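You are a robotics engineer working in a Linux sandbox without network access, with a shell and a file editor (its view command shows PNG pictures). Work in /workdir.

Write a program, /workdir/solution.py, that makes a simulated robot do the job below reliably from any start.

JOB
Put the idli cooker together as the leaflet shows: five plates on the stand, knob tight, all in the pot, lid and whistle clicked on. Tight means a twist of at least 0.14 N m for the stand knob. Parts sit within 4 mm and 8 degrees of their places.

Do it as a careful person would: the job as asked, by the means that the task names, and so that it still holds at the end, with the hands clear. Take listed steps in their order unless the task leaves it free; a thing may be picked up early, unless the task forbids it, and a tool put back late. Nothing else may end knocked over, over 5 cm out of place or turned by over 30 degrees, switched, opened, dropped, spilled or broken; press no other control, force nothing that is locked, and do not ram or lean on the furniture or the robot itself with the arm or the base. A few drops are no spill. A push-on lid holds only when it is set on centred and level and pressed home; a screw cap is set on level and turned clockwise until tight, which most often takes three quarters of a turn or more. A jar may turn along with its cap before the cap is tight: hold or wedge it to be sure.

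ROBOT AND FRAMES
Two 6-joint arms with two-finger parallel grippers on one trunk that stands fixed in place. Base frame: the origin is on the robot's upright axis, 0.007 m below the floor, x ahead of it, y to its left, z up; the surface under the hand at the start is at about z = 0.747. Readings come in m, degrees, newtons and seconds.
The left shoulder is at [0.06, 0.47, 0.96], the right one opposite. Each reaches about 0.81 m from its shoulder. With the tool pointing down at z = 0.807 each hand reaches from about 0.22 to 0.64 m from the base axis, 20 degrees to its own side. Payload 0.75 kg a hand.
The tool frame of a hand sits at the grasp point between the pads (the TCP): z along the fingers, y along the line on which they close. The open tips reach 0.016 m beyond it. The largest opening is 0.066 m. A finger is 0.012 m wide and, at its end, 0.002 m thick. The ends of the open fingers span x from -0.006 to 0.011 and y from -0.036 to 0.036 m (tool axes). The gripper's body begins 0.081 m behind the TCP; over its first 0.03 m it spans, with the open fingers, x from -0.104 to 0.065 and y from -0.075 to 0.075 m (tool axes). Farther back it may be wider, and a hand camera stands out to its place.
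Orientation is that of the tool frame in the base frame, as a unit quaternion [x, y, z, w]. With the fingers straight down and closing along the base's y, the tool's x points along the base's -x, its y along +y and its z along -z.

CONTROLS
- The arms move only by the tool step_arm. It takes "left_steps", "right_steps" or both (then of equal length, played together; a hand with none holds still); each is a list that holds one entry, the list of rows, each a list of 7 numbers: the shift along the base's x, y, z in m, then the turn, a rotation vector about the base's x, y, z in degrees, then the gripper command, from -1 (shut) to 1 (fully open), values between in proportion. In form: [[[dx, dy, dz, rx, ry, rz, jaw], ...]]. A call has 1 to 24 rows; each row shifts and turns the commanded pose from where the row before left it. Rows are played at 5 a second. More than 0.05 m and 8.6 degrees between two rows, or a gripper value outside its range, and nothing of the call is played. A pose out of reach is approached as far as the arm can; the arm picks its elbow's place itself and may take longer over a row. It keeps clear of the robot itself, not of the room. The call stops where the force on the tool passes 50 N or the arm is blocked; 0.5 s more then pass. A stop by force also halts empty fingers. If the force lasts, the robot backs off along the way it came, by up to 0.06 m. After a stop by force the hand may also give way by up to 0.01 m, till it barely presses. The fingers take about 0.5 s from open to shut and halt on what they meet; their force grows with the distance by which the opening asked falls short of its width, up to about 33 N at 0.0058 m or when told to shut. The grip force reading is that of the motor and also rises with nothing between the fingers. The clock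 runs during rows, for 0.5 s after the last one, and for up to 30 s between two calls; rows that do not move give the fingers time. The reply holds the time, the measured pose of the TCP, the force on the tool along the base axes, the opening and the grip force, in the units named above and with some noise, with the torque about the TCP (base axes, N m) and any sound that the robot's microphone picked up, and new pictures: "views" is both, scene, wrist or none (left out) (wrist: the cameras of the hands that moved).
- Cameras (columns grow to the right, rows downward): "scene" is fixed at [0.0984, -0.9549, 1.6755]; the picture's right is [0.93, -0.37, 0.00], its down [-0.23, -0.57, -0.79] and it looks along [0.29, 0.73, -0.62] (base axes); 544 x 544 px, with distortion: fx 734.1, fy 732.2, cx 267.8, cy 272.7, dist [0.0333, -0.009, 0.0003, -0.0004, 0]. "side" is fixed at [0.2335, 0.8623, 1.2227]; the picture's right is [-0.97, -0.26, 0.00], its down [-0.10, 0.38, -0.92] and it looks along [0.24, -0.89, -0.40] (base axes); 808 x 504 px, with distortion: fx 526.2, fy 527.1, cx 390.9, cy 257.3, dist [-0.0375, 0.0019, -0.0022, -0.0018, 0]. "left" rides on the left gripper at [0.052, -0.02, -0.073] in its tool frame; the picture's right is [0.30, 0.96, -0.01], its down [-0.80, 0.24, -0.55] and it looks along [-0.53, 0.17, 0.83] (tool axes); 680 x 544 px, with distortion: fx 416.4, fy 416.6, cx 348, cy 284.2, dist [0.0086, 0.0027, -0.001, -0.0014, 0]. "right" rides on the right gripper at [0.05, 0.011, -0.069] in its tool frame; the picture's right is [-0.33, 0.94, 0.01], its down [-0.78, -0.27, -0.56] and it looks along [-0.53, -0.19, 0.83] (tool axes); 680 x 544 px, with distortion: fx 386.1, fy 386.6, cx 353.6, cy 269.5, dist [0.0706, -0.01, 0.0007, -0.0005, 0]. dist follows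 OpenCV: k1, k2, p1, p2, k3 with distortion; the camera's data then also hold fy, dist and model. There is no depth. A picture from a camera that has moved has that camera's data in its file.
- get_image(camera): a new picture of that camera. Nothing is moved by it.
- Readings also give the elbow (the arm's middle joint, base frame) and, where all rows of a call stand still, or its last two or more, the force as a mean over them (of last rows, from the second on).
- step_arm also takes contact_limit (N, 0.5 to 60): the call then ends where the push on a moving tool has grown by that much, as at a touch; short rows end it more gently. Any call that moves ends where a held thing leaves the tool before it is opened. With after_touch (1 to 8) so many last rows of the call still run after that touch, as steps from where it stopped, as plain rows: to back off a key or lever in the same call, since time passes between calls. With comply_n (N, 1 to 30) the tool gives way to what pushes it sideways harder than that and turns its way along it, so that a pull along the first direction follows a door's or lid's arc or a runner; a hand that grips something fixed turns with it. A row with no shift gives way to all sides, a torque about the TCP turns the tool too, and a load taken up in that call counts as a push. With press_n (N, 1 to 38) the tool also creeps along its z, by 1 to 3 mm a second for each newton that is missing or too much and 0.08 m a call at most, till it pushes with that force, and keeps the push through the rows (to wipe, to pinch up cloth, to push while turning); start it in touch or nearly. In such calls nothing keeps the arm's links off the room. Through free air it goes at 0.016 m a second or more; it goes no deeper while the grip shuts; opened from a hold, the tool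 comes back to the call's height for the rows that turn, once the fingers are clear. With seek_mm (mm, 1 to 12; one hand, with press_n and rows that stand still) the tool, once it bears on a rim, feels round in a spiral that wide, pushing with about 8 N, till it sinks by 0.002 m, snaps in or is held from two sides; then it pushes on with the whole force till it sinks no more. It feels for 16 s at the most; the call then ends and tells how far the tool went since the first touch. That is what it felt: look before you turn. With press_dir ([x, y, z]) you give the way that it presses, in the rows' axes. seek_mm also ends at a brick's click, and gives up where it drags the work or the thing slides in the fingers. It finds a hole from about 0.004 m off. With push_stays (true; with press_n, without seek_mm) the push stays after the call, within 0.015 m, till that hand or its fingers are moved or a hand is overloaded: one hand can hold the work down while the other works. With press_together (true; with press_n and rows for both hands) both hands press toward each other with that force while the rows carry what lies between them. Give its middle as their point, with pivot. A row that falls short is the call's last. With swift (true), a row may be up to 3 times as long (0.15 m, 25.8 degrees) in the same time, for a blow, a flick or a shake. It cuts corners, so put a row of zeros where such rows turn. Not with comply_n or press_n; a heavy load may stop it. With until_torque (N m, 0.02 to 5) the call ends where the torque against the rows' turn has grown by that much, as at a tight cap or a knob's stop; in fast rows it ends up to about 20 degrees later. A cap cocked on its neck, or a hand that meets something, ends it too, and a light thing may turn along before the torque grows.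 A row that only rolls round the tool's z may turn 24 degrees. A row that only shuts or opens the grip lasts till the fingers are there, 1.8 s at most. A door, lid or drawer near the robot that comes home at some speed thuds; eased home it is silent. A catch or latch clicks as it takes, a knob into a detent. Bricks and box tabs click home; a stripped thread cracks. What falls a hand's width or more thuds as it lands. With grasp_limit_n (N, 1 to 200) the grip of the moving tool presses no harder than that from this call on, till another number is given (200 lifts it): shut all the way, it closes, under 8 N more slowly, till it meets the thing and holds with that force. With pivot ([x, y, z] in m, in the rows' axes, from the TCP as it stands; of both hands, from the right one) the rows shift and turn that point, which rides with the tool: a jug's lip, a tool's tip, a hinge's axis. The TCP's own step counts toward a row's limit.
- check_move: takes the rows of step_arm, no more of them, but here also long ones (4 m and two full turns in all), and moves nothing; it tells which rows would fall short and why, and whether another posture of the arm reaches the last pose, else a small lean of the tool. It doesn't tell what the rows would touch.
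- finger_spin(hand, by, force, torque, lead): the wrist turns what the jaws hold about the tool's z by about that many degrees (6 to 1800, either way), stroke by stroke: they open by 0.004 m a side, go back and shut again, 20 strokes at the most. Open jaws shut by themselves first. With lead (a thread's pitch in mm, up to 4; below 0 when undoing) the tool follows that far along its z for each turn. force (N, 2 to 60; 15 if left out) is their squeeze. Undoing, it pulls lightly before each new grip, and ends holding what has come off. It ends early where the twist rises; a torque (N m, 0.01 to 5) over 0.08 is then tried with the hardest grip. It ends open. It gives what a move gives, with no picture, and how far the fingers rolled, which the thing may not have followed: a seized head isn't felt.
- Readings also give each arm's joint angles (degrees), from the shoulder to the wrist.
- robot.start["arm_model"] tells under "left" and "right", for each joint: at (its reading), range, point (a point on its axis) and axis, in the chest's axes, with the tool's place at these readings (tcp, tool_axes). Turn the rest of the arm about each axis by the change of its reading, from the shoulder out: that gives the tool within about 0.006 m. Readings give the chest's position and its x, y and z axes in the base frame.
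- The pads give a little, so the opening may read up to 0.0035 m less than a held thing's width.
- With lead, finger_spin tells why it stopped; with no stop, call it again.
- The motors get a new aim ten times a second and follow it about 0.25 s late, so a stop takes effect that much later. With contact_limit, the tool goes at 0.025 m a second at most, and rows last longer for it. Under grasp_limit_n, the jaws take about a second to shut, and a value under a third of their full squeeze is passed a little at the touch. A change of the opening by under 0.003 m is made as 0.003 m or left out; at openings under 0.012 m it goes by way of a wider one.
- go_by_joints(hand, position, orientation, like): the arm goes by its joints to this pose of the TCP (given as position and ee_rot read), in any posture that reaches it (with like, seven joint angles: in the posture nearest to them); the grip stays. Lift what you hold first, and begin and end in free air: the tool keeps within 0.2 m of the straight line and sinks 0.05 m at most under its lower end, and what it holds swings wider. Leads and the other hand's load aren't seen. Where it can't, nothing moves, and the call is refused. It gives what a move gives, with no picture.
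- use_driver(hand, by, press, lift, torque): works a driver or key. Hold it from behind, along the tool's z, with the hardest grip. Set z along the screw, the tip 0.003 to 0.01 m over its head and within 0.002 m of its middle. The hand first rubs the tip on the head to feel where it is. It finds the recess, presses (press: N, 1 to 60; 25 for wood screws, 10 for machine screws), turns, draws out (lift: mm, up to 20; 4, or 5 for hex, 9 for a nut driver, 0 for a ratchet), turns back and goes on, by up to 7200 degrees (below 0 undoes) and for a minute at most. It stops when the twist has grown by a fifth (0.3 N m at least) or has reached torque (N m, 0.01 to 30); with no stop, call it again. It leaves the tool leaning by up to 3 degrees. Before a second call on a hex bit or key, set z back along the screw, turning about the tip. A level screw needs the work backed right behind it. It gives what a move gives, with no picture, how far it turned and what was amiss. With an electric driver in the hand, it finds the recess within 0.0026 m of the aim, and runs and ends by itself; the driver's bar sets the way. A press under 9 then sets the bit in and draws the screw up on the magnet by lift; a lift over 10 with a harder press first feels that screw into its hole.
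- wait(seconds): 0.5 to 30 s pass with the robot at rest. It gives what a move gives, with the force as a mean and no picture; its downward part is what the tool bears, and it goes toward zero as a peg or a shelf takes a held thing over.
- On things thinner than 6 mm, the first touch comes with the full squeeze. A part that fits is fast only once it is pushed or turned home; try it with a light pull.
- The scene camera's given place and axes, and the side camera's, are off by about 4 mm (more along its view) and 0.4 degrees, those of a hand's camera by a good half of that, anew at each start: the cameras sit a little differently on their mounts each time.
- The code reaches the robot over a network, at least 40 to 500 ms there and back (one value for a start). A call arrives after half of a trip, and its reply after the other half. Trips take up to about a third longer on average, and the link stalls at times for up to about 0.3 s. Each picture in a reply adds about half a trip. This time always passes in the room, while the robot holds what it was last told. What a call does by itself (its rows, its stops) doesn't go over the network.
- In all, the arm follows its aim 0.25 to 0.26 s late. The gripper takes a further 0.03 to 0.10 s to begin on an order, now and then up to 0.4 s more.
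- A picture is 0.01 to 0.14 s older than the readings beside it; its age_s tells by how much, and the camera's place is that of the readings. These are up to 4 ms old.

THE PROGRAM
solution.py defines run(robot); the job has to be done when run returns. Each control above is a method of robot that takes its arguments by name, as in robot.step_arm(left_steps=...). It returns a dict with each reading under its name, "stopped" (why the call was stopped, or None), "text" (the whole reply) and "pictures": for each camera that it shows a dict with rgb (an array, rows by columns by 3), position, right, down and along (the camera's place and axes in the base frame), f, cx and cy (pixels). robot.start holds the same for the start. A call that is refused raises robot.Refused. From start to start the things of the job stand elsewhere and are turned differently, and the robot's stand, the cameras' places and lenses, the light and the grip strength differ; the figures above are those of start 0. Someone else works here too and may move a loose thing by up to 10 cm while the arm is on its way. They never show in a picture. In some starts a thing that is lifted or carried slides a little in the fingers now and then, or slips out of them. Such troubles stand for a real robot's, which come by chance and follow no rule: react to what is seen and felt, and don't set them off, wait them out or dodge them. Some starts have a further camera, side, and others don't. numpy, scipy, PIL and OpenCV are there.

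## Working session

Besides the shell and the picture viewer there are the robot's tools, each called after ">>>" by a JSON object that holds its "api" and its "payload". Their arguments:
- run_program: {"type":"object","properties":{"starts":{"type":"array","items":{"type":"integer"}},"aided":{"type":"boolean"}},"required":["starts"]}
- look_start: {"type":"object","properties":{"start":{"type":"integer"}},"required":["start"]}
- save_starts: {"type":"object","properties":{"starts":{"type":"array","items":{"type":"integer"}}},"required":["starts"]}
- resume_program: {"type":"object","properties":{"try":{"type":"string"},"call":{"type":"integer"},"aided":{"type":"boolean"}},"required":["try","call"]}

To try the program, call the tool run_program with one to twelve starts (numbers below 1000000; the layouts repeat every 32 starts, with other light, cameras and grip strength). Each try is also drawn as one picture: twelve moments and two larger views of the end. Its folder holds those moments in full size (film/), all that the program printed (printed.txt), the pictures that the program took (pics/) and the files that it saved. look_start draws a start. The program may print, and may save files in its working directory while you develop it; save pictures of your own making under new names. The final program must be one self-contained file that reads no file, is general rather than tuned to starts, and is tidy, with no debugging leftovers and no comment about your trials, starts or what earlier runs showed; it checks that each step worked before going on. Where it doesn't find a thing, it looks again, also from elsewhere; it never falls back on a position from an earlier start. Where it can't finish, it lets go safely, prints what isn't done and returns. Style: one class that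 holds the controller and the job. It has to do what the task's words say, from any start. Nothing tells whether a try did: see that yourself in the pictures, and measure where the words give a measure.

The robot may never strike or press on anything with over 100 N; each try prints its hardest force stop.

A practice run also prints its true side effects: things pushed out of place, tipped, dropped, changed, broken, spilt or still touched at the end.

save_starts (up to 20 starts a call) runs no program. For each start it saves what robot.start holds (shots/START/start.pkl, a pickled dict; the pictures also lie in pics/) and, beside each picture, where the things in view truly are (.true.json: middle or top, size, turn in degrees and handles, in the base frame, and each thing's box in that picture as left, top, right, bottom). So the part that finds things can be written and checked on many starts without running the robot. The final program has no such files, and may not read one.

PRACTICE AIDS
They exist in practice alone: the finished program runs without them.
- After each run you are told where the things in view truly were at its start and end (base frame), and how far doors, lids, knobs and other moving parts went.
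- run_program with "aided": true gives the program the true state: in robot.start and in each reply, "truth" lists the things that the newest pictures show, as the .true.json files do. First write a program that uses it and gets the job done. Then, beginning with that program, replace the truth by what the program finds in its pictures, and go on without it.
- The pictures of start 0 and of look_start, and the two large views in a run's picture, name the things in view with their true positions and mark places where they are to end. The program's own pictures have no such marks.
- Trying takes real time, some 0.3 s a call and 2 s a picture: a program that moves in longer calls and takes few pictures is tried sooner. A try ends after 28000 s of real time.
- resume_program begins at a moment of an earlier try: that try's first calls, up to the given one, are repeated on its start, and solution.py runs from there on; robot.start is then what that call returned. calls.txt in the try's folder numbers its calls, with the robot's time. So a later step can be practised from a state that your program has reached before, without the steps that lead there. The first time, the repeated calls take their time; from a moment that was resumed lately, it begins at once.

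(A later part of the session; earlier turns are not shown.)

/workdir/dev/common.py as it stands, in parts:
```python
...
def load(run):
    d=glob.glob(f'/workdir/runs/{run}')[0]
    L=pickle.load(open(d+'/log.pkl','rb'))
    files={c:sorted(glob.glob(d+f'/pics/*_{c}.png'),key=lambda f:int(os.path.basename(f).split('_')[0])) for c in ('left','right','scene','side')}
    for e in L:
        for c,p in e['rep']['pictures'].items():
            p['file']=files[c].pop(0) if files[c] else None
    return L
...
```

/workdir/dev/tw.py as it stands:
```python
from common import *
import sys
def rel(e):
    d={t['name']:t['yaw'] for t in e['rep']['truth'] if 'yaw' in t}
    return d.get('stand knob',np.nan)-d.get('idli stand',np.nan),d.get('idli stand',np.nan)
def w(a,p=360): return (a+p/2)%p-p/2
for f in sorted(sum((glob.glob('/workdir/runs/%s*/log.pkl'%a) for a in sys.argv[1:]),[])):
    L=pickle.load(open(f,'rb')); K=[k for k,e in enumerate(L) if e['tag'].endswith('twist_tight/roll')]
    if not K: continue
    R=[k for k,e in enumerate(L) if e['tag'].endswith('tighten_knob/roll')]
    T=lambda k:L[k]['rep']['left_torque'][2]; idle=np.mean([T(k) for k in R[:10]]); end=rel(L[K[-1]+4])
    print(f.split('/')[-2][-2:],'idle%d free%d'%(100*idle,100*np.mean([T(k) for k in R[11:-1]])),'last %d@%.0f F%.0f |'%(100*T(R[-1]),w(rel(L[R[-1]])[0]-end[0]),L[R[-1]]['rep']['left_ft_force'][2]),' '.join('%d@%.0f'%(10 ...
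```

>>> {"api": "run_program", "payload": {"starts": [82,83,84,85,86,87,88], "aided": true}}

```text
start 82: the program ran to its end; ended at 1446 s after 924 calls; force stops 0; side effects: none; picture: runs/041_start82/film.png
truly, at the start (base frame, m): idli pot middle [0.61, -0.15, 0.832], turned 76.0 degrees; idli stand middle [0.442, 0.115, 0.823], turned 30.0 degrees; idli plate middle [0.41, 0.255, 0.77], turned 133.0 degrees; idli plate middle [0.354, 0.394, 0.77], turned 90.0 degrees; idli plate middle [0.574, 0.245, 0.77], turned 60.0 degrees; idli plate middle [0.575, 0.425, 0.77], turned -103.0 degrees; idli plate middle [0.578, 0.103, 0.77], turned 46.0 degrees; stand knob middle [0.306, 0.004, 0.755], turned -45.0 degrees; idli pot lid middle [0.391, -0.098, 0.78], turned -6.0 degrees; whistle middle [0.416, 0.013, 0.765], turned 62.0 degrees; green board middle [0.485, 0.132, 0.749], turned -88.0 degrees; yellow sweet box right front ear middle [0.589, -0.315, 0.745], turned to -0.0 degrees (shut 90.0, open 0.0)
truly, at the end (base frame, m): idli pot middle [0.379, 0.155, 0.832], turned 102.0 degrees; idli stand middle [0.378, 0.156, 0.826], turned -162.0 degrees; idli plate middle [0.378, 0.155, 0.785], turned -73.0 degrees; idli plate middle [0.378, 0.156, 0.866], turned 163.0 degrees; idli plate middle [0.378, 0.156, 0.826], turned 46.0 degrees; idli plate middle [0.378, 0.156, 0.846], turned 104.0 degrees; idli plate middle [0.378, 0.156, 0.805], turned -13.0 degrees; stand knob middle [0.378, 0.156, 0.894], turned -1.0 degrees; idli pot lid middle [0.379, 0.155, 0.927], turned 8.0 degrees; whistle middle [0.379, 0.155, 0.951], turned 92.0 degrees; yellow sweet box right side middle [0.595, -0.417, 0.745], turned to 0.0 degrees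 (shut 90.0, open 0.0); yellow sweet box right back ear middle [0.602, -0.515, 0.745], turned to 0.0 degrees (shut 90.0, open 0.0); yellow sweet box right front ear middle [0.589, -0.315, 0.745], turned to -0.0 degrees (shut 90.0, open 0.0); yellow sweet box right lid wing middle [0.618, -0.612, 0.745], turned to 0.0 degrees (shut 90.0, open 0.0)
truly, parts that move: yellow sweet box right front ear turns from 90 (shut) to 0 (open) degrees: -0 at the start, -0 to -0 on the way, -0 at the end; yellow sweet box right side turns from 90 (shut) to 0 (open) degrees: 0 at the start, 0 to 0 on the way, 0 at the end; yellow sweet box right back ear turns from 90 (shut) to 0 (open) degrees: 0 at the start, 0 to 0 on the way, 0 at the end; yellow sweet box right lid wing turns from 90 (shut) to 0 (open) degrees: 0 at the start, 0 to 0 on the way, 0 at the end; yellow sweet box inner wall turns from 90 (shut) to 0 (open) degrees: 0 at the start, 0 to 0 on the way, 0 at the end; yellow sweet box wall top turns from 90 (shut) to 0 (open) degrees: -0 at the start, -0 to -0 on the way, -0 at the end; yellow sweet box front wall turns from 90 (shut) to 0 (open) degrees: -0 at the start, -0 to -0 on the way, -0 at the end
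The idli cooker is put together.

start 83: the program ran to its end; ended at 1591 s after 958 calls; force stops 0; side effects: none; picture: runs/041_start83/film.png
truly, at the start (base frame, m): idli pot middle [0.571, 0.013, 0.832], turned -96.0 degrees; idli stand middle [0.421, 0.193, 0.823], turned -167.0 degrees; idli plate middle [0.385, 0.349, 0.771], turned -170.0 degrees; idli plate middle [0.306, 0.592, 0.764], turned 58.0 degrees; idli plate middle [0.54, 0.366, 0.771], turned -164.0 degrees; idli plate middle [0.517, 0.551, 0.771], turned 2.0 degrees; idli plate middle [0.555, 0.225, 0.771], turned -75.0 degrees; stand knob middle [0.266, 0.306, 0.755], turned -103.0 degrees; idli pot lid middle [0.377, -0.103, 0.778], turned 157.0 degrees; whistle middle [0.37, 0.131, 0.766], turned -4.0 degrees; green board middle [0.457, 0.25, 0.749], turned -86.0 degrees
truly, at the end (base frame, m): idli pot middle [0.356, 0.164, 0.832], turned -76.0 degrees; idli stand middle [0.356, 0.163, 0.827], turned 116.0 degrees; idli plate middle [0.356, 0.163, 0.846], turned -75.0 degrees; idli plate middle [0.356, 0.163, 0.867], turned -14.0 degrees; idli plate middle [0.356, 0.163, 0.785], turned 102.0 degrees; idli plate middle [0.356, 0.163, 0.826], turned -136.0 degrees; idli plate middle [0.355, 0.163, 0.805], turned 161.0 degrees; stand knob middle [0.356, 0.163, 0.894], turned -18.0 degrees; idli pot lid middle [0.356, 0.164, 0.927], turned 173.0 degrees; whistle middle [0.356, 0.164, 0.951], turned -64.0 degrees; green board middle [0.457, 0.25, 0.749], turned -86.0 degrees; yellow sweet box right back ear middle [0.584, -0.404, 0.745], turned to 0.0 degrees (shut 90.0, open 0.0); yellow sweet box right lid wing middle [0.601, -0.501, 0.745], turned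 to 0.0 degrees (shut 90.0, open 0.0); yellow sweet box right side middle [0.576, -0.306, 0.745], turned to 0.0 degrees (shut 90.0, open 0.0)
truly, parts that move: yellow sweet box right front ear turns from 90 (shut) to 0 (open) degrees: -0 at the start, -0 to -0 on the way, -0 at the end; yellow sweet box right side turns from 90 (shut) to 0 (open) degrees: 0 at the start, 0 to 0 on the way, 0 at the end; yellow sweet box right back ear turns from 90 (shut) to 0 (open) degrees: 0 at the start, 0 to 0 on the way, 0 at the end; yellow sweet box right lid wing turns from 90 (shut) to 0 (open) degrees: 0 at the start, 0 to 0 on the way, 0 at the end; yellow sweet box inner wall turns from 90 (shut) to 0 (open) degrees: 0 at the start, 0 to 0 on the way, 0 at the end; yellow sweet box wall top turns from 90 (shut) to 0 (open) degrees: -0 at the start, -0 to -0 on the way, -0 at the end; yellow sweet box front wall turns from 90 (shut) to 0 (open) degrees: -0 at the start, -0 to -0 on the way, -0 at the end
Setback: a plate had turned on the stand.
Setback: a plate had turned on the stand.
The idli cooker is put together.

start 84: the program ran to its end; ended at 1585 s after 899 calls; force stops 0; side effects: none; picture: runs/041_start84/film.png
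truly, at the start (base frame, m): idli pot middle [0.566, -0.198, 0.823], turned -97.0 degrees; idli stand middle [0.447, 0.116, 0.814], turned 59.0 degrees; idli plate middle [0.422, 0.265, 0.762], turned 78.0 degrees; idli plate middle [0.403, 0.446, 0.762], turned 136.0 degrees; idli plate middle [0.57, 0.24, 0.762], turned 170.0 degrees; idli plate middle [0.612, 0.395, 0.762], turned -154.0 degrees; idli plate middle [0.574, 0.087, 0.762], turned -143.0 degrees; stand knob middle [0.486, -0.063, 0.758], turned -20.0 degrees; idli pot lid middle [0.38, -0.081, 0.772], turned 72.0 degrees; whistle middle [0.309, 0.117, 0.757], turned -79.0 degrees; green board middle [0.491, 0.133, 0.741], turned -96.0 degrees; yellow sweet box right front ear middle [0.521, -0.333, 0.736], turned to -0.0 degrees (shut 90.0, open 0.0)
truly, at the end (base frame, m): idli pot middle [0.377, 0.151, 0.823], turned -49.0 degrees; idli stand middle [0.377, 0.151, 0.817], turned -16.0 degrees; idli plate middle [0.376, 0.15, 0.837], turned -47.0 degrees; idli plate middle [0.376, 0.151, 0.857], turned 12.0 degrees; idli plate middle [0.376, 0.151, 0.797], turned -166.0 degrees; idli plate middle [0.376, 0.151, 0.817], turned -106.0 degrees; idli plate middle [0.376, 0.151, 0.776], turned 134.0 degrees; stand knob middle [0.377, 0.151, 0.884], turned 61.0 degrees; idli pot lid middle [0.377, 0.151, 0.916], turned 87.0 degrees; whistle middle [0.377, 0.151, 0.94], turned -3.0 degrees; yellow sweet box right side middle [0.511, -0.435, 0.736], turned to 0.0 degrees (shut 90.0, open 0.0); yellow sweet box right back ear middle [0.501, -0.533, 0.736], turned to 0.0 degrees (shut 90.0, open 0.0); yellow sweet box right front ear middle [0.521, -0.333, 0.736], turned to -0.0 degrees (shut 90.0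, open 0.0); yellow sweet box right lid wing middle [0.501, -0.631, 0.736], turned to 0.0 degrees (shut 90.0, open 0.0); yellow sweet box middle [0.624, -0.446, 0.736], turned 174.0 degrees; yellow sweet box back wall middle [0.614, -0.545, 0.736], turned to -0.0 degrees (shut 90.0, open 0.0)
truly, parts that move: yellow sweet box right front ear turns from 90 (shut) to 0 (open) degrees: -0 at the start, -0 to -0 on the way, -0 at the end; yellow sweet box right side turns from 90 (shut) to 0 (open) degrees: 0 at the start, 0 to 0 on the way, 0 at the end; yellow sweet box right back ear turns from 90 (shut) to 0 (open) degrees: 0 at the start, 0 to 0 on the way, 0 at the end; yellow sweet box right lid wing turns from 90 (shut) to 0 (open) degrees: 0 at the start, 0 to 0 on the way, 0 at the end; yellow sweet box back wall turns from 90 (shut) to 0 (open) degrees: -0 at the start, -0 to -0 on the way, -0 at the end; yellow sweet box inner wall turns from 90 (shut) to 0 (open) degrees: 0 at the start, 0 to 0 on the way, 0 at the end; yellow sweet box wall top turns from 90 (shut) to 0 (open) degrees: -0 at the start, -0 to -0 on the way, -0 at the end; yellow sweet box front wall turns from 90 (shut) to 0 (open) degrees: -0 at the start, -0 to -0 on the way, -0 at the end
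The idli cooker is put together.

start 85: the program ran to its end; ended at 1739 s after 982 calls; force stops 0; side effects: none; picture: runs/041_start85/film.png
truly, at the start (base frame, m): idli pot middle [0.602, -0.16, 0.83], turned -82.0 degrees; idli stand middle [0.438, 0.033, 0.821], turned -63.0 degrees; idli plate middle [0.309, 0.168, 0.77], turned -86.0 degrees; idli plate middle [0.352, 0.346, 0.77], turned 146.0 degrees; idli plate middle [0.531, 0.198, 0.77], turned -22.0 degrees; idli plate middle [0.519, 0.356, 0.77], turned 24.0 degrees; idli plate middle [0.574, 0.049, 0.77], turned -156.0 degrees; stand knob middle [0.339, 0.068, 0.766], turned 132.0 degrees; idli pot lid middle [0.386, -0.272, 0.779], turned 66.0 degrees; whistle middle [0.371, -0.046, 0.765], turned 121.0 degrees; green board middle [0.471, 0.056, 0.749], turned -84.0 degrees
truly, at the end (base frame, m): idli pot middle [0.343, 0.162, 0.83], turned -48.0 degrees; idli stand middle [0.343, 0.163, 0.825], turned 70.0 degrees; idli plate middle [0.343, 0.164, 0.844], turned -48.0 degrees; idli plate middle [0.343, 0.163, 0.864], turned 12.0 degrees; idli plate middle [0.343, 0.164, 0.824], turned -107.0 degrees; idli plate middle [0.343, 0.164, 0.784], turned 133.0 degrees; idli plate middle [0.343, 0.164, 0.804], turned -167.0 degrees; stand knob middle [0.343, 0.163, 0.89], turned -132.0 degrees; idli pot lid middle [0.343, 0.162, 0.923], turned 99.0 degrees; whistle middle [0.343, 0.162, 0.947], turned 165.0 degrees; yellow sweet box right front ear middle [0.588, -0.398, 0.745], turned to -0.0 degrees (shut 90.0, open 0.0); yellow sweet box right side middle [0.597, -0.499, 0.745], turned to 0.0 degrees (shut 90.0, open 0.0); napkin middle [0.625, 0.564, 0.758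], its own corners [[0.607, 0.513, 0.744], [0.56, 0.603, 0.766], [0.574, 0.59, 0.757], [0.698, 0.505, 0.744]], 29% lying open; yellow sweet box right back ear middle [0.606, -0.597, 0.745], turned to 0.0 degrees (shut 90.0, open 0.0)
truly, parts that move: yellow sweet box right front ear turns from 90 (shut) to 0 (open) degrees: -0 at the start, -0 to -0 on the way, -0 at the end; yellow sweet box right side turns from 90 (shut) to 0 (open) degrees: 0 at the start, 0 to 0 on the way, 0 at the end; yellow sweet box right back ear turns from 90 (shut) to 0 (open) degrees: 0 at the start, 0 to 0 on the way, 0 at the end; yellow sweet box inner wall turns from 90 (shut) to 0 (open) degrees: 0 at the start, 0 to 0 on the way, 0 at the end; yellow sweet box wall top turns from 90 (shut) to 0 (open) degrees: -0 at the start, -0 to -0 on the way, -0 at the end; yellow sweet box front wall turns from 90 (shut) to 0 (open) degrees: -0 at the start, -0 to -0 on the way, -0 at the end
Setback: the lid slipped out of the fingers.
The idli cooker is put together.

start 86: the program ran to its end; ended at 1326 s after 862 calls; force stops 0; side effects: none; picture: runs/041_start86/film.png
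truly, at the start (base frame, m): idli pot middle [0.586, -0.068, 0.83], turned 76.0 degrees; idli stand middle [0.449, 0.144, 0.82], turned 50.0 degrees; idli plate middle [0.371, 0.281, 0.767], turned -120.0 degrees; idli plate middle [0.323, 0.458, 0.767], turned 118.0 degrees; idli plate middle [0.562, 0.283, 0.767], turned 59.0 degrees; idli plate middle [0.536, 0.438, 0.767], turned -72.0 degrees; idli plate middle [0.616, 0.121, 0.767], turned 157.0 degrees; stand knob middle [0.322, 0.027, 0.763], turned -49.0 degrees; idli pot lid middle [0.399, -0.087, 0.777], turned 77.0 degrees; whistle middle [0.368, 0.017, 0.762], turned 18.0 degrees; green board middle [0.488, 0.169, 0.745], turned -85.0 degrees
truly, at the end (base frame, m): idli pot middle [0.371, 0.176, 0.83], turned 103.0 degrees; idli stand middle [0.37, 0.176, 0.824], turned -88.0 degrees; idli plate middle [0.37, 0.176, 0.844], turned -78.0 degrees; idli plate middle [0.37, 0.177, 0.865], turned -18.0 degrees; idli plate middle [0.37, 0.177, 0.824], turned -138.0 degrees; idli plate middle [0.371, 0.177, 0.782], turned 102.0 degrees; idli plate middle [0.37, 0.176, 0.803], turned 162.0 degrees; stand knob middle [0.37, 0.176, 0.893], turned -62.0 degrees; idli pot lid middle [0.371, 0.176, 0.928], turned 92.0 degrees; whistle middle [0.371, 0.176, 0.953], turned 33.0 degrees; yellow sweet box right back ear middle [0.616, -0.485, 0.741], turned to 0.0 degrees (shut 90.0, open 0.0); yellow sweet box right side middle [0.608, -0.387, 0.741], turned to 0.0 degrees (shut 90.0, open 0.0); yellow sweet box right front ear middle [0.6, -0.285, 0.741], turned to -0.0 degrees (shut 90.0, open 0.0); yellow sweet box right lid wing middle [0.634, -0.581, 0.741], turned to 0.0 degrees (shut 90.0, open 0.0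)
truly, parts that move: yellow sweet box right side turns from 90 (shut) to 0 (open) degrees: 0 at the start, 0 to 0 on the way, 0 at the end; yellow sweet box right back ear turns from 90 (shut) to 0 (open) degrees: 0 at the start, 0 to 0 on the way, 0 at the end; yellow sweet box right front ear turns from 90 (shut) to 0 (open) degrees: -0 at the start, -0 to -0 on the way, -0 at the end; yellow sweet box right lid wing turns from 90 (shut) to 0 (open) degrees: 0 at the start, 0 to 0 on the way, 0 at the end; yellow sweet box inner wall turns from 90 (shut) to 0 (open) degrees: 0 at the start, 0 to 0 on the way, 0 at the end; yellow sweet box wall top turns from 90 (shut) to 0 (open) degrees: -0 at the start, -0 to -0 on the way, -0 at the end; yellow sweet box front wall turns from 90 (shut) to 0 (open) degrees: -0 at the start, -0 to -0 on the way, -0 at the end
The idli cooker is put together.

start 87: the program ran to its end; ended at 1612 s after 904 calls; force stops 0; side effects: none; picture: runs/041_start87/film.png
truly, at the start (base frame, m): idli pot middle [0.581, -0.214, 0.824], turned -75.0 degrees; idli stand middle [0.456, 0.013, 0.815], turned 54.0 degrees; idli plate middle [0.402, 0.169, 0.765], turned 81.0 degrees; idli plate middle [0.347, 0.398, 0.764], turned -125.0 degrees; idli plate middle [0.571, 0.201, 0.765], turned 169.0 degrees; idli plate middle [0.523, 0.359, 0.765], turned -157.0 degrees; idli plate middle [0.574, 0.049, 0.765], turned -104.0 degrees; stand knob middle [0.316, -0.017, 0.761], turned 62.0 degrees; idli pot lid middle [0.386, -0.253, 0.774], turned 48.0 degrees; whistle middle [0.318, 0.126, 0.76], turned -22.0 degrees; green board middle [0.477, 0.085, 0.744], turned -88.0 degrees; yellow sweet box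 right front ear middle [0.569, -0.374, 0.74], turned to -0.0 degrees (shut 90.0, open 0.0); mango sweet middle [0.734, -0.214, 0.784], turned -88.0 degrees; mango sweet middle [0.736, -0.149, 0.784], turned 94.0 degrees; yellow sweet box inner wall middle [0.681, -0.321, 0.74], turned to 0.0 degrees (shut 90.0, open 0.0); yellow sweet box wall top middle [0.682, -0.347, 0.74], turned to -0.0 degrees (shut 90.0, open 0.0)
truly, at the end (base frame, m): idli pot middle [0.349, 0.169, 0.824], turned -57.0 degrees; idli stand middle [0.352, 0.17, 0.819], turned -79.0 degrees; idli plate middle [0.351, 0.17, 0.837], turned -58.0 degrees; idli plate middle [0.351, 0.17, 0.857], turned 2.0 degrees; idli plate middle [0.351, 0.17, 0.818], turned -118.0 degrees; idli plate middle [0.352, 0.171, 0.798], turned -177.0 degrees; idli plate middle [0.352, 0.171, 0.779], turned 122.0 degrees; stand knob middle [0.352, 0.17, 0.882], turned 76.0 degrees; idli pot lid middle [0.349, 0.169, 0.914], turned 78.0 degrees; whistle middle [0.349, 0.169, 0.937], turned -8.0 degrees; yellow sweet box right side middle [0.572, -0.476, 0.74], turned to 0.0 degrees (shut 90.0, open 0.0); yellow sweet box right front ear middle [0.569, -0.374, 0.74], turned to -0.0 degrees (shut 90.0, open 0.0); yellow sweet box right back ear middle [0.576, -0.574, 0.74], turned to 0.0 degrees (shut 90.0, open 0.0)
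truly, parts that move: yellow sweet box right front ear turns from 90 (shut) to 0 (open) degrees: -0 at the start, -0 to -0 on the way, -0 at the end; yellow sweet box inner wall turns from 90 (shut) to 0 (open) degrees: 0 at the start, 0 to 0 on the way, 0 at the end; yellow sweet box wall top turns from 90 (shut) to 0 (open) degrees: -0 at the start, -0 to -0 on the way, -0 at the end; yellow sweet box right side turns from 90 (shut) to 0 (open) degrees: 0 at the start, 0 to 0 on the way, 0 at the end; yellow sweet box right back ear turns from 90 (shut) to 0 (open) degrees: 0 at the start, 0 to 0 on the way, 0 at the end; yellow sweet box front wall turns from 90 (shut) to 0 (open) degrees: -0 at the start, -0 to -0 on the way, -0 at the end
The idli cooker is put together.

start 88: the program ran to its end; ended at 1807 s after 1079 calls; force stops 0; side effects: none; picture: runs/041_start88/film.png
truly, at the start (base frame, m): idli pot middle [0.509, -0.152, 0.818], turned -74.0 degrees; idli stand middle [0.413, 0.044, 0.809], turned 3.0 degrees; idli plate middle [0.376, 0.179, 0.757], turned 69.0 degrees; idli plate middle [0.319, 0.4, 0.757], turned 68.0 degrees; idli plate middle [0.539, 0.196, 0.757], turned 163.0 degrees; idli plate middle [0.526, 0.36, 0.757], turned -163.0 degrees; idli plate middle [0.528, 0.041, 0.757], turned -137.0 degrees; stand knob middle [0.286, -0.076, 0.753], turned 79.0 degrees; idli pot lid middle [0.332, -0.203, 0.767], turned 49.0 degrees; whistle middle [0.393, -0.027, 0.752], turned 132.0 degrees; green board middle [0.434, 0.086, 0.736], turned -93.0 degrees; yellow sweet box right front ear middle [0.482, -0.38, 0.732], turned to -0.0 degrees (shut 90.0, open 0.0); mango sweet middle [0.671, -0.172,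 0.776], turned 89.0 degrees; mango sweet middle [0.662, -0.236, 0.776], turned 86.0 degrees; yellow sweet box inner wall middle [0.599, -0.338, 0.732], turned to 0.0 degrees (shut 90.0, open 0.0)
truly, at the end (base frame, m): idli pot middle [0.325, 0.125, 0.818], turned -30.0 degrees; idli stand middle [0.325, 0.125, 0.813], turned -69.0 degrees; idli plate middle [0.325, 0.125, 0.832], turned -30.0 degrees; idli plate middle [0.325, 0.125, 0.852], turned 30.0 degrees; idli plate middle [0.324, 0.125, 0.792], turned -154.0 degrees; idli plate middle [0.324, 0.124, 0.812], turned -89.0 degrees; idli plate middle [0.325, 0.124, 0.771], turned 145.0 degrees; stand knob middle [0.325, 0.125, 0.879], turned 124.0 degrees; idli pot lid middle [0.325, 0.125, 0.912], turned 64.0 degrees; whistle middle [0.325, 0.125, 0.936], turned 157.0 degrees; yellow sweet box right side middle [0.476, -0.481, 0.732], turned to 0.0 degrees (shut 90.0, open 0.0); yellow sweet box right front ear middle [0.482, -0.38, 0.732], turned to -0.0 degrees (shut 90.0, open 0.0); yellow sweet box right back ear middle [0.47, -0.58, 0.732], turned to 0.0 degrees (shut 90.0, open 0.0); yellow sweet box middle [0.59, -0.488, 0.732], turned 177.0 degrees; yellow sweet box right lid wing middle [0.474, -0.677, 0.732], turned to 0.0 degrees (shut 90.0, open 0.0); yellow sweet box front wall middle [0.596, -0.389, 0.732], turned to -0.0 degrees (shut 90.0, open 0.0)
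truly, parts that move: yellow sweet box right front ear turns from 90 (shut) to 0 (open) degrees: -0 at the start, -0 to -0 on the way, -0 at the end; yellow sweet box inner wall turns from 90 (shut) to 0 (open) degrees: 0 at the start, 0 to 0 on the way, 0 at the end; yellow sweet box right side turns from 90 (shut) to 0 (open) degrees: 0 at the start, 0 to 0 on the way, 0 at the end; yellow sweet box right back ear turns from 90 (shut) to 0 (open) degrees: 0 at the start, 0 to 0 on the way, 0 at the end; yellow sweet box right lid wing turns from 90 (shut) to 0 (open) degrees: 0 at the start, 0 to 0 on the way, 0 at the end; yellow sweet box front wall turns from 90 (shut) to 0 (open) degrees: -0 at the start, -0 to -0 on the way, -0 at the end; yellow sweet box wall top turns from 90 (shut) to 0 (open) degrees: -0 at the start, -0 to -0 on the way, -0 at the end
Setback: a plate had turned on the stand.
Setback: a plate had turned on the stand.
Setback: a plate had turned on the stand.
Setback: the lid slipped out of the fingers.
The idli cooker is put together.
```

```bash
cd /workdir/dev; cp -r ../src src_041; python3 ev.py 041; python3 tw.py 041 | cut -c1-170; sed -n '/def fill_pot/,/def click_on/p' ../src/p5_job.py
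```

```text
041_start82 t1446 st1.4/3 kn120.8 lid0.0/142.2 wh0.0/39.0 stag[60, 59, 58, 59] top61 tilt0.0 tw5 0.32 R0 
041_start83 t1591 st1.0/4 kn120.6 lid0.0/143.2 wh0.0/38.2 stag[59, 63, 61, 61] top62 tilt0.0 tw2 0.34 R2 
041_start84 t1584 st0.0/4 kn120.2 lid0.0/143.1 wh0.0/38.7 stag[60, 60, 59, 59] top61 tilt0.0 tw2 0.42 R0 
041_start85 t1738 st1.0/4 kn120.0 lid0.0/143.0 wh0.0/38.0 stag[60, 60, 59, 60] top60 tilt0.0 tw3 0.35 R1 
041_start86 t1326 st1.0/4 kn120.4 lid0.0/144.3 wh0.0/38.2 stag[60, 60, 60, 60] top59 tilt0.0 tw9 0.40 R0 
041_start87 t1612 st3.2/4 kn121.2 lid0.0/143.8 wh0.0/38.0 stag[61, 59, 60, 60] top59 tilt0.0 tw5 0.37 R0 
041_start88 t1807 st0.0/3 kn121.4 lid0.0/143.1 wh0.0/38.5 stag[61, 65, 59, 60] top60 tilt0.0 tw9 0.42 R4 
82 idle1 free2 last 18@19 F18 | 19@15 27@11 32@6 32@2 31@0 spin4
83 idle0 free4 last 30@7 F7 | 30@4 38@-1 spin1
84 idle2 free3 last 34@8 F14 | 42@5 43@1 spin1
85 idle1 free5 last 23@13 F15 | 26@9 34@4 36@0 spin1
86 idle2 free3 last 16@41 F12 | 20@38 15@33 21@29 20@24 26@19 27@15 33@10 37@5 43@0 spin1
87 idle2 free6 last 9@23 F4 | 27@19 30@14 31@10 34@5 40@0 spin1
88 idle5 free3 last 16@42 F14 | 11@38 18@33 15@28 23@23 21@18 28@15 31@10 40@5 43@0 spin1
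    def fill_pot(self):
        """Lowers the stand with its plates into the middle of the pot."""
        arm, pot, stand, top = self.left, self.pot, self.stand, self.stack[-1]
        if stand.base:
            self.detach(stand)
        if apart(stand.pose, pot.pose) > 0.02:
            self.bring_pot()
            turns = yaw_of(pot.pose) + TOP_TURN - yaw_of(top.pose) + yaw_of(stand.pose) + np.array([0, np.pi])
            turn = self.fetch(stand, pot, [RIM - 0.03, POT_FLOOR], turns, TILTS[:3])
            self.travel(arm, self.over(pot, RIM + 0.022, turn))
            self.check_grip(arm)
            self.settle(arm, self.over(pot, RIM + 0.008, turn))
            if self.lower(arm, self.over(pot, 0.045, turn), 4 * MM):
                raise self.astray(pot, "isn't under the stand")
            self.settle(arm, self.over(pot, 0.035, turn))
            self.sight(self.check_grip(arm), pot)
        else:
            turn = yaw_of(stand.pose)
            self.take_upright(stand)
        allowance = np.zeros(3)
        for within in (1.5, 1.7, 2, 2, 2.5):
            self.settle(arm, frame(allowance) @ self.over(pot, 0.012, turn))
            self.lower(arm, frame(allowance) @ self.over(pot, POT_FLOOR - 8 * MM, turn), 1.6 * MM)
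            self.ease(arm)
            miss = gap(pot.pose, self.tool(arm) @ arm.grip)[:2]
            if norm(miss) < within * MM:
                break
            allowance[:2] = np.clip(allowance[:2] + 0.6 * miss, -2.5 * MM, 2.5 * MM)
            self.check_grip(arm)
        self.let_go(arm)
        self.attach(stand, pot, POT_FLOOR)
        view = self.look(arm)
        rim = match(view, "pot", pot.pose, self.scale, spread_of(*LOOSENESS["pot"]))
        plate = match(view, "plate", top.pose, self.scale, spread_of(*LOOSENESS["plate"]))
        if not (rim and plate):
            raise self.astray(pot, "doesn't show the plates inside")
        pot.pose, top.pose = rim.pose, plate.pose
        if apart(rim.pose, plate.pose) > 2.8 * MM:
            raise RuntimeError("the stand is off the pot's middle")

    def click_on(self, part, base, top, seat, face):
```

```bash
cd /workdir/dev; python3 ev.py 02 030 031 032 034 041 | grep -o " st[0-9.]*/" | sort | uniq -c | tr '\n' ' '; cat lg.sh st.py; grep -n "fill_pot" ../runs/041_start87/out.txt | tail -32 | cut -c1-170
```

```text
     12  st0.0/      28  st1.0/      19  st1.4/       1  st183.9/       1  st192.3/       2  st2.0/       1  st2.2/       1  st2.8/       1  st200.4/       1  st202.5/       2  st206.5/       1  st218.0/       1  st220.8/       1  st297.7/       1  st298.0/       3  st3.2/       1  st360.0/       1  st382.8/       1  st403.4/       1  st415.0/       1  st487.2/       1  st505.0/       1  st506.4/ #!/bin/bash
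# lg.sh 026s15 from to
awk -F'[][ ]' -v a=$2 -v b=$3 '$2>=a && $2<=b' /workdir/runs/${1/s/_start}/out.txt | sed 's/ t[0-9]*\] */] /; s/-> None//; s/  */ /g' | grep -v "] aim \|] ease\|] -> *$" | cut -c1-${W:-130}
from lib import *
import sys
run,a,b=sys.argv[1].replace('s','_start'),int(sys.argv[2]),int(sys.argv[3]); h=sys.argv[4] if len(sys.argv)>4 else 'left'; L=load(run)
for k in range(a,b+1):
    e=L[k]; r=e['rep']; rows=np.array(e['kw'].get(h+'_steps',[[[0]*7]])[0])
    print(k,e['tag'][-12:],'cmd',(rows[:,:3].sum(0)*1e3).round(1),'got',((np.array(r[h+'_position'])-L[k-1]['rep'][h+'_position'])*1e3).round(1),'F',r[h+'_ft_force'],'q',np.delete(r[h+'_joint angles'],2).round().astype(int),r['stopped'] or '')
420:[542 t1014] fill_pot 
```

```bash
cd /workdir/dev; python3 ev.py 02 030 031 032 034 041 | grep " st[23]\.[0-9]/" | cut -c1-40; cat lib.py | head -40; cat > t_pot.py <<'EOF'
from lib import *
import sys
for run in sys.argv[1:]:
    run=run.replace('s','_start'); L=load(run)
    K=[k for k,e in enumerate(L) if 'fill_pot/lower' in e['tag']]
    last=None
    print(run)
    for k in range(K[0],len(L)):
        T=L[k]['rep'].get('truth') or []
        d={t['name']:t for t in T}
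        if 'idli pot' in d and 'idli stand' in d:
            o=((np.array(d['idli stand']['centre'])-d['idli pot']['centre'])*1e3).round().astype(int)
            key=(tuple(o),tuple(d['idli pot']['centre']))
            if key!=last and k<K[-1]+25: print(k,L[k]['tag'][-28:],o,d['idli pot']['centre'],d['idli stand']['tilt'])
            last=key
    print('end',last)
EOF
python3 t_pot.py 041s87
```

```text
022_start1 t2042 st2.2/4 kn120.6 lid555.
022_start2 t1536 st3.2/4 kn120.8 lid457.
024_start4 t2154 st2.0/4 kn120.2 lid0.0/
026_start10 t1413 st2.0/4 kn121.0 lid0.0
028_start11 t1951 st3.2/4 kn120.8 lid607
031_start31 t2148 st2.8/4 kn120.6 lid0.0
041_start87 t1612 st3.2/4 kn121.2 lid0.0
import os
os.environ['OMP_NUM_THREADS']='1'; os.environ['OPENBLAS_NUM_THREADS']='1'
from common import *
_s=''.join(open(_f).read() for _f in sorted(glob.glob('/workdir/src/p*.py'))); open('/tmp/all.py','w').write(_s); exec(compile(_s,'/tmp/all.py','exec'))
np.set_printoptions(linewidth=220,suppress=True,precision=2)
def mkview(p):
    rgb=p['rgb'] if p.get('rgb') is not None else rd(p['file'])
    T=frame(p['position'],rot(rotvec(np.array([p['right'],p['down'],p['along']]).T)))
    return Record(rgb=rgb,read=T,pose=T,focal=np.array([p['f'],p['fy']]),centre=np.array([p['cx'],p['cy']]),dist=np.array(p['dist'],float),spots=dark_spots(rgb))
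KIND={'idli plate':'plate','idli stand':'stand','stand knob':'knob','whistle':'whistle','idli pot lid':'lid','idli pot':'pot'}
class Fake:
    def __init__(s,start): s.start=start
def replay(run,tags=None):
    """views with the run's last calibration, and the truth"""
    L=load(run)
    def rep(e): r=dict(e['rep']); r['pictures']={c:withrgb(p) for c,p in r['pictures'].items() if c in('left','right')}; return r
    d=IdliCooker(Fake(rep(L[0]))); V=[]; T={}
    for e in L:
        for h,st in e.get('state',{}).items(): getattr(d,h).faults=st['faults']; d.scale=st['scale']; d.board=st['board']
    for k,e in enumerate(L):
        for t in e['rep'].get('truth',[]):
            if t['name'] in KIND and t['name']!='idli plate': T[KIND[t['name']]]=t
            if t['name']=='green board': T['board']=t
        for h in e.get('state',{}):
            if k and (tags is None or e['tag'].startswith(tags)):
                r=rep(e); d.read(r); v=d.view_of(getattr(d,h),r); v.tag=e['tag']; v.k=k; v.T=dict(T); v.truth=r.get('truth'); V.append(v)
    return d,V
def tguess(d,v,kind):
    t=v.T[kind]; return upright([*t['centre'][:2],t['foot_top_z'][0]-v.T['board']['foot_top_z'][1]+d.board],np.radians(t['yaw']))
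def draw(v,pose,circles,scale,im=None,col=(255,0,255),z=1):
    im=v.rgb.copy() if im is None else im
    for r,h,*c in circles:
        for p in project(v,apply(pose,scale*(circle(r*MM,h*MM,60)+np.r_[c or (0,0),0]*MM))): cv2.circle(im,(int((p[0]+.5)*z),int((p[1]+.5)*z)),1,col,-1)
    return im
def crop(v,pose,circles,scale,size=400,pad=1.25):
    px=project(v,apply(pose,scale*np.vstack([circle(r*MM,h*MM,30) for r,h in circles]))); c=(px.min(0)+px.max(0))/2; w=(px.max(0)-px.min(0)).max()*pad
    z=size/w; M=np.array([[z,0,size/2-c[0]*z],[0,z,size/2-c[1]*z]]); im=cv2.warpAffine(v.rgb,M,(size,size),flags=cv2.INTER_CUBIC)
    im=(255*(im/255.)**0.6).astype(np.uint8)
    for i,(r,h) in enumerate(circles):
        for p in project(v,apply(pose,scale*circle(r*MM,h*MM,40)))@M[:,:2].T+M[:,2]: cv2.circle(im,(int(round(p[0])),int(round(p[1]))),1,[(255,0,255),(0,255,255),(255,255,0),(0,0,255),(255,0,0)][i%5],-1)
041_start87
690 fill_pot/lower [  1   2 144] [0.357, 0.174, 0.824] 0
691 fill_pot/lower [  1   2 139] [0.357, 0.174, 0.824] 0
692 fill_pot/lower [  2   2 133] [0.357, 0.174, 0.824] 1
693 fill_pot/lower [  1   2 128] [0.357, 0.174, 0.824] 0
694 fill_pot/lower [  1   2 123] [0.357, 0.174, 0.824] 0
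695 fill_pot/lower [  1   2 117] [0.357, 0.174, 0.824] 0
696 fill_pot/lower [  0   1 111] [0.357, 0.174, 0.824] 1
697 fill_pot/lower [  1   1 105] [0.357, 0.174, 0.824] 1
698 fill_pot/lower [  1   2 100] [0.357, 0.174, 0.824] 0
699 fill_pot/lower [ 1  2 94] [0.357, 0.174, 0.824] 0
700 fill_pot/lower [ 1  1 89] [0.357, 0.174, 0.824] 1
701 fill_pot/lower [ 0  1 85] [0.357, 0.174, 0.824] 1
702 fill_pot/lower [ 0  1 79] [0.357, 0.174, 0.824] 1
703 fill_pot/lower [ 1  2 73] [0.357, 0.174, 0.824] 1
704 fill_pot/lower [ 1  2 65] [0.357, 0.174, 0.824] 1
705 fill_pot/lower [ 0  2 59] [0.357, 0.174, 0.824] 1
706 fill_pot/lower [ 0  2 51] [0.357, 0.174, 0.824] 1
707 fill_pot/lower [-1  3 43] [0.357, 0.174, 0.824] 1
708 fill_pot/lower [-1  3 35] [0.357, 0.174, 0.824] 1
709 fill_pot/settle [-1  3 24] [0.357, 0.174, 0.824] 1
710 fill_pot/settle [ 1  2 24] [0.357, 0.174, 0.824] 1
711 fill_pot/settle [ 0  1 24] [0.357, 0.174, 0.824] 1
713 fill_pot/settle [ 1  1 25] [0.357, 0.174, 0.824] 0
715 fill_pot/settle [ 3  1 10] [0.357, 0.174, 0.824] 1
716 fill_pot/settle [1 1 5] [0.357, 0.174, 0.824] 1
717 fill_pot/settle [0 2 3] [0.357, 0.174, 0.824] 0
718 fill_pot/settle [1 1 3] [0.357, 0.174, 0.824] 0
719 fill_pot/lower [1 1 1] [0.357, 0.174, 0.824] 0
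720 fill_pot/lower [ 2  1 -2] [0.357, 0.174, 0.824] 0
721 fill_pot/lower [ 2  1 -5] [0.357, 0.174, 0.824] 0
723 fill_pot/lower [ 2  0 -5] [0.357, 0.174, 0.824] 0
724 fill_pot/lower [ 2  1 -5] [0.357, 0.174, 0.824] 0
725 fill_pot/lower [ 2  0 -5] [0.357, 0.174, 0.824] 0
726 fill_pot/ease [ 2  1 -5] [0.357, 0.174, 0.824] 0
727 fill_pot/check_grip [ 1  1 -5] [0.357, 0.174, 0.824] 0
728 fill_pot/settle [ 1  2 -1] [0.357, 0.174, 0.824] 0
729 fill_pot/settle [0 3 1] [0.357, 0.174, 0.824] 0
730 fill_pot/settle [-2  3  3] [0.357, 0.174, 0.824] 0
731 fill_pot/settle [-1  1  4] [0.357, 0.174, 0.824] 0
732 fill_pot/settle [0 2 3] [0.357, 0.174, 0.824] 0
733 fill_pot/lower [1 3 2] [0.357, 0.174, 0.824] 0
734 fill_pot/lower [0 3 1] [0.357, 0.174, 0.824] 0
735 fill_pot/lower [ 0  2 -2] [0.357, 0.174, 0.824] 0
736 fill_pot/lower [ 0  1 -3] [0.357, 0.174, 0.824] 0
737 fill_pot/lower [ 1  1 -5] [0.357, 0.174, 0.824] 1
741 fill_pot/lower [ 1  0 -5] [0.356, 0.175, 0.824] 0
742 fill_pot/ease [ 1  1 -5] [0.356, 0.175, 0.824] 0
end ((np.int64(3), np.int64(1), np.int64(-5)), (0.349, 0.169, 0.824))
```

```bash
cd /workdir/dev; sed -i 's/and k<K\[-1\]+25/and k>K[-1]-2/' t_pot.py; python3 t_pot.py 041s87 031s31; sed -n '/def click_on/,/def persist/p' ../src/p5_job.py
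```

```text
041_start87
741 fill_pot/lower [ 1  0 -5] [0.356, 0.175, 0.824] 0
742 fill_pot/ease [ 1  1 -5] [0.356, 0.175, 0.824] 0
837 click_on/lower [ 1  0 -5] [0.356, 0.175, 0.824] 0
838 click_on/lower [ 0  1 -5] [0.357, 0.174, 0.824] 0
839 click_on/lower [ 1  1 -5] [0.357, 0.174, 0.824] 0
843 click_on/let_go [ 3  2 -5] [0.348, 0.169, 0.824] 0
896 click_on/lower [ 2  2 -5] [0.349, 0.169, 0.824] 0
898 click_on/let_go/ease [ 3  1 -5] [0.349, 0.169, 0.824] 0
end ((np.int64(3), np.int64(1), np.int64(-5)), (0.349, 0.169, 0.824))
031_start31
1285 fill_pot/let_go [ 3 -1 -5] [0.366, 0.166, 0.821] 0
1361 click_on/lower [ 2 -1 -5] [0.366, 0.166, 0.821] 0
1362 click_on/lower [ 3 -2 -5] [0.366, 0.166, 0.821] 0
1363 click_on/lower [ 2 -2 -5] [0.367, 0.166, 0.821] 0
end ((np.int64(2), np.int64(-2), np.int64(-5)), (0.367, 0.166, 0.821))
    def click_on(self, part, base, top, seat, face):
        """Sets the part on its base and presses till it snaps in."""
        arm = self.left
        if part.base:
            self.detach(part)
        elif norm(self.pot.pose[:2, 3] - arm.shoulder[:2]) > WORKING_REACH["stand"]:
            self.bring(self.pot)
        turn = self.fetch(part, base, [seat], tilts=TILTS[:3 + (part is self.lid)])
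        grip, snaps = inv(arm.grip), self.snaps
        for _ in range(3):
            self.line_up(base, top, turn, face)
            self.lower(arm, self.over(base, seat - 8 * MM, turn), 2 * MM)
            if self.snaps == snaps and self.height_on(base) > seat + 5 * MM:
                self.ease(arm)
                continue
            self.leave_on(base, seat)
            if self.snaps == snaps:
                self.press_home(part)
            if self.snaps > snaps:
                return
            self.detach(part)
            self.grasp(arm, part, grip)
            self.straight(arm, raised(self.tool(arm), 0.015), 0.03)
            if self.height_on(base) < seat + 6 * MM:
                self.lower(arm, self.over(base, seat - 8 * MM, turn), 2 * MM)
                return self.leave_on(base, seat)
        raise RuntimeError(f"the {part.kind} doesn't click on")

    def leave_on(self, base, seat):
        part = self.left.held
        self.let_go(self.left)
        self.attach(part, base, seat)
        self.sight(self.look(self.left), self.pot)

    def press_home(self, part):
        """Presses on the top of the part with the fingertips."""
        arm, (height, opening) = self.left, np.array(PRESSING[part.kind]) * MM
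        axes = hand_axes(*np.array(list(product(TURNS, TILTS[:4]))).T)
        tools = frame(apply(part.pose, [0, 0, height * self.scale]) - axes @ FINGERTIP, axes)
        turning = norm(gap(tools, self.tool(arm))[:, 3:], axis=1)
        goal = tools[np.argmin(self.effort(arm, raised(tools, -0.03)) + 0.3 * turning)]
        self.travel(arm, raised(goal, 0.022))
        self.set_opening(arm, opening)
        self.settle(arm, raised(goal, 0.015))
        snaps = self.snaps
        if self.lower(arm, raised(goal, -6 * MM), 2 * MM) and self.snaps == snaps:
            self.press(arm, 36)
        self.ease(arm)
        self.straight(arm, raised(self.tool(arm), 0.025))
        self.set_opening(arm, FULL_OPENING)

    def persist(self, *actions):
```

```bash
cd /workdir/dev; python3 st.py 041s87 835 845; python3 - <<'EOF'
from lib import *
L=load('041_start87')
for k in range(837,846):
    d={t['name']:t for t in L[k]['rep'].get('truth') or []}
    print(k,[(d[n]['centre'],d[n]['tilt']) for n in ('idli pot','idli pot lid') if n in d], L[k]['rep']['left_width'], 'snap' in L[k]['rep']['text'])
EOF
sed -n '/def lower/,/def press(/p' ../src/p4_ctl.py; sed -n '/def let_go/,/def put_down/p' ../src/p5_job.py
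```

```text
835 ick_on/lower cmd [-0.1 -0.3 -2.4] got [-0.1 -0.1 -3.3] F [2.0, -1.3, 4.0] q [ 45  10 103   0  58 -17] 
836 ick_on/lower cmd [-0.3 -0.1 -3. ] got [ 0.  -0.6 -1.6] F [-0.8, 0.4, 4.4] q [ 45  10 103   0  58 -17] 
837 ick_on/lower cmd [ 0.1 -0.2 -2.8] got [ 0.1  0.1 -1.6] F [3.4, -2.9, 11.8] q [ 45  10 103   0  58 -17] 
838 ick_on/lower cmd [-1.3 -1.4 -2. ] got [ 0.3 -0.5  0. ] F [6.1, -3.8, 15.8] q [ 45  10 103   0  57 -17] 
839 ick_on/lower cmd [-0.5  0.5 -2. ] got [-0.1 -0.4  0.1] F [5.2, -1.6, 17.4] q [ 45  10 103   0  57 -17] 
840 ick_on/lower cmd [-0.5  0.5 -2. ] got [ 0.  -0.1  0. ] F [5.3, -1.8, 18.2] q [ 45  10 103   0  57 -17] 
841 ick_on/lower cmd [-0.5  0.5 -2. ] got [0. 0. 0.] F [0.5, 2.1, 16.0] q [ 45  10 103   0  57 -17] 
842 /let_go/ease cmd [ 2.8 -1.1  7.6] got [0.  0.1 0. ] F [1.3, -0.1, 8.9] q [ 45  10 103   0  57 -17] 
843 ck_on/let_go cmd [0. 0. 0.] got [1.3 0.6 0. ] F [2.4, -1.8, 9.3] q [ 45  10 103   0  57 -17] 
844 ck_on/let_go cmd [ 2.   0.2 70.1] got [-0.7  0.7 48.2] F [1.1, -0.8, -8.5] q [ 45   7  97   0  66 -16] 
845 ck_on/let_go cmd [0. 0. 0.] got [1.5 0.5 1.5] F [4.5, -3.0, -6.4] q [ 45   7  97  -1  66 -16] 
837 [([0.356, 0.175, 0.824], 0), ([0.356, 0.175, 0.914], 0)] 0.0233 True
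838 [([0.357, 0.174, 0.824], 0), ([0.357, 0.174, 0.914], 0)] 0.0233 False
839 [([0.357, 0.174, 0.824], 0), ([0.357, 0.174, 0.914], 0)] 0.0233 False
840 [([0.357, 0.174, 0.824], 0), ([0.357, 0.174, 0.914], 0)] 0.0233 False
841 [([0.357, 0.174, 0.824], 0), ([0.357, 0.174, 0.914], 0)] 0.0233 False
842 [([0.357, 0.174, 0.824], 0), ([0.357, 0.174, 0.914], 0)] 0.0233 False
843 [([0.348, 0.169, 0.824], 0), ([0.348, 0.169, 0.914], 0)] 0.0464 False
844 [([0.348, 0.169, 0.824], 0), ([0.348, 0.169, 0.914], 0)] 0.0464 False
845 [([0.348, 0.169, 0.824], 0), ([0.348, 0.169, 0.914], 0)] 0.066 False
    def lower(self, arm, goal, step=2.5 * MM):
        """Feels its way down to the goal. Tells whether it came to bear on something first."""
        stalls = []
        while len(stalls) < 3 + self.heavy(arm.held):
            here = self.tool(arm)
            miss = gap(goal, here)
            if miss[2] > -0.7 * MM:
                arm.eased = None
                return False
            down = min(step, max(-miss[2], 1.2 * MM))
            if not stalls:
                arm.eased = arm.aim - arm.q, arm.slack
            if not (self.bear(arm, 2.5) if stalls else self.nudge(arm, np.r_[miss[:2] / 2, -down, miss[3:] / 2])):
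                break
            stalls.append(here[2, 3] - self.tool(arm)[2, 3])
            free = stalls[0] > 0.5 * down or sum(stalls[1:]) > (0.6 + 0.3 * len(stalls)) * MM
            if free and arm.push < FRICTION_PUSH + 12:
                stalls = []
        self.check_hold(arm)
        return True

    def bear(self, arm, force):
        """Leads the joints just so far as adds this much force straight down."""
        return self.play(arm, [arm.aim - force * GIVE * jacobian(arm, arm.q)[2]])

    def press(self, arm, force):
    def let_go(self, arm, rise=HOVER):
        """Opens the hand and draws it up."""
        thing, arm.held = arm.held, None
        self.ease(arm)
        self.move(thing, self.tool(arm) @ arm.grip)
        self.set_opening(arm, self.grips(thing)[1])
        self.straight(arm, raised(self.tool(arm), rise), 0.06)
        self.set_opening(arm, FULL_OPENING)

    def put_down(self, arm, pose):
```

```bash
cd /workdir/dev; cat > t_drag.py <<'EOF'
from lib import *
import sys
from scipy.spatial.transform import Rotation as R
n=0
for f in sorted(sum((glob.glob('/workdir/runs/%s*/log.pkl'%a) for a in sys.argv[1:]),[])):
    L=pickle.load(open(f,'rb')); last=None; n+=1
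    for k,e in enumerate(L):
        d={t['name']:t for t in e['rep'].get('truth') or []}
        if 'idli pot' not in d: continue
        c=np.array(d['idli pot']['centre'])
        if last is not None and e['tag'].startswith(('click_on','press_home')) and norm(c-last)>0.0025:
            r=e['rep']; M=R.from_quat(r['left_ee_rot']).as_matrix()
            print(f.split('/')[-2],k,e['tag'][-30:],((c-last)*1e3).round(),'y',M[:,1],'z',M[:,2],r['left_width'])
        last=c
print(n)
EOF
python3 t_drag.py 026 027 028 029 030 031 032 034 041; grep -n "GRIPS" -A12 ../src/p0_head.py | head -40; sed -n '/def grips/,/^    def [a-z_]*(/p' ../src/p4_ctl.py; sed -n '/def set_opening/,/^    def [a-z_]*(/p' ../src/p4_ctl.py
```

```text
030_start28 942 click_on/press_home/press [-2. -2.  0.] y [0.75 0.66 0.01] z [-0.01  0.03 -1.  ] 0.0
032_start73 860 click_on/let_go [4. 3. 0.] y [ 0.65  0.75 -0.08] z [ 0.24 -0.3  -0.92] 0.0462
041_start87 843 click_on/let_go [-9. -5.  0.] y [0.88 0.48 0.05] z [ 0.12 -0.12 -0.99] 0.0464
63
79:GRIPS = {                                                         # height, offset along the tool's x, opening, width
80-    "plate": (23, 3, 38, 16.5), "stand": (116, 2, 34, 6), "knob": (12, 0, 46, 25.3),
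81-    "whistle": (9.5, 3, 40, 17), "lid": (29, 2, 46, 23.5), "pot": (130, 3, 34, 3.2)}
82-PRESSING = {"lid": (38, 14), "whistle": (21, 0)}                  # height of the top, opening
83-WORKING_REACH = {"plate": 0.54, "stand": 0.53, "knob": 0.555, "whistle": 0.58, "lid": 0.61, "pot": 0.45}
84-SPACINGS = {                                                      # from a part's middle to others', for room to work
85-    "plate": {"stand": 0.14, "pot": 0.18},
86-    "stand": {"plate": 0.135, "whistle": 0.085, "knob": 0.105, "lid": 0.147, "pot": 0.175, "lane": 0.175},
87-    "knob": {"stand": 0.135, "pot": 0.16},
88-    "whistle": {"stand": 0.085, "pot": 0.16, "lane": 0.13},
89-    "lid": {"pot": 0.17},
90-    "pot": {"stand": 0.17, "whistle": 0.14, "lid": 0.165}}
91-STAGGER = 60 * DEG                                                # each plate against the one below
    def grips(self, thing, tilts=TILTS):
        """Tool poses that grip the thing, in its own frame, the opening to come with, and the width."""
        kind, seat = (("knob", KNOB_SEAT) if self.knob.base is thing else
                      ("lid", LID_SEAT) if self.lid.base is thing else (thing.kind, 0))
        height, offset, opening, width = np.array(GRIPS[kind]) * MM
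        if kind == "stand":
            height = max(height, FIRST_SEAT + PLATE_STEP * (len(self.stack) - 1) + HUB_TOP + 7 * MM)
        radii = (-RIM_RADIUS, RIM_RADIUS) if kind == "pot" else (0,)
        turns, tilts, radii = np.array(list(product(TURNS, tilts, radii))).T
        axes = hand_axes(turns, tilts)
        heights = self.scale * (height + seat) + 2 * MM * np.sin(tilts)
        points = np.outer(heights, [0, 0, 1]) + self.scale * radii[:, None] * axes[:, :, 1] - axes @ [offset, 0, PAD]
        off_handles = (radii == 0) | (abs(np.cos(turns)) > 0.6)
        return frame(points, axes)[off_handles], opening, width * self.scale

    def effort(self, arm, tools, load=None):
    def set_opening(self, arm, opening):
        jaw = float(np.clip(2 * opening / FULL_OPENING - 1, -1, 1))
        if jaw != arm.jaw:
            arm.jaw = jaw
            self.play(arm, np.tile(arm.aim, (4, 1)))

    def check_hold(self, arm):
```

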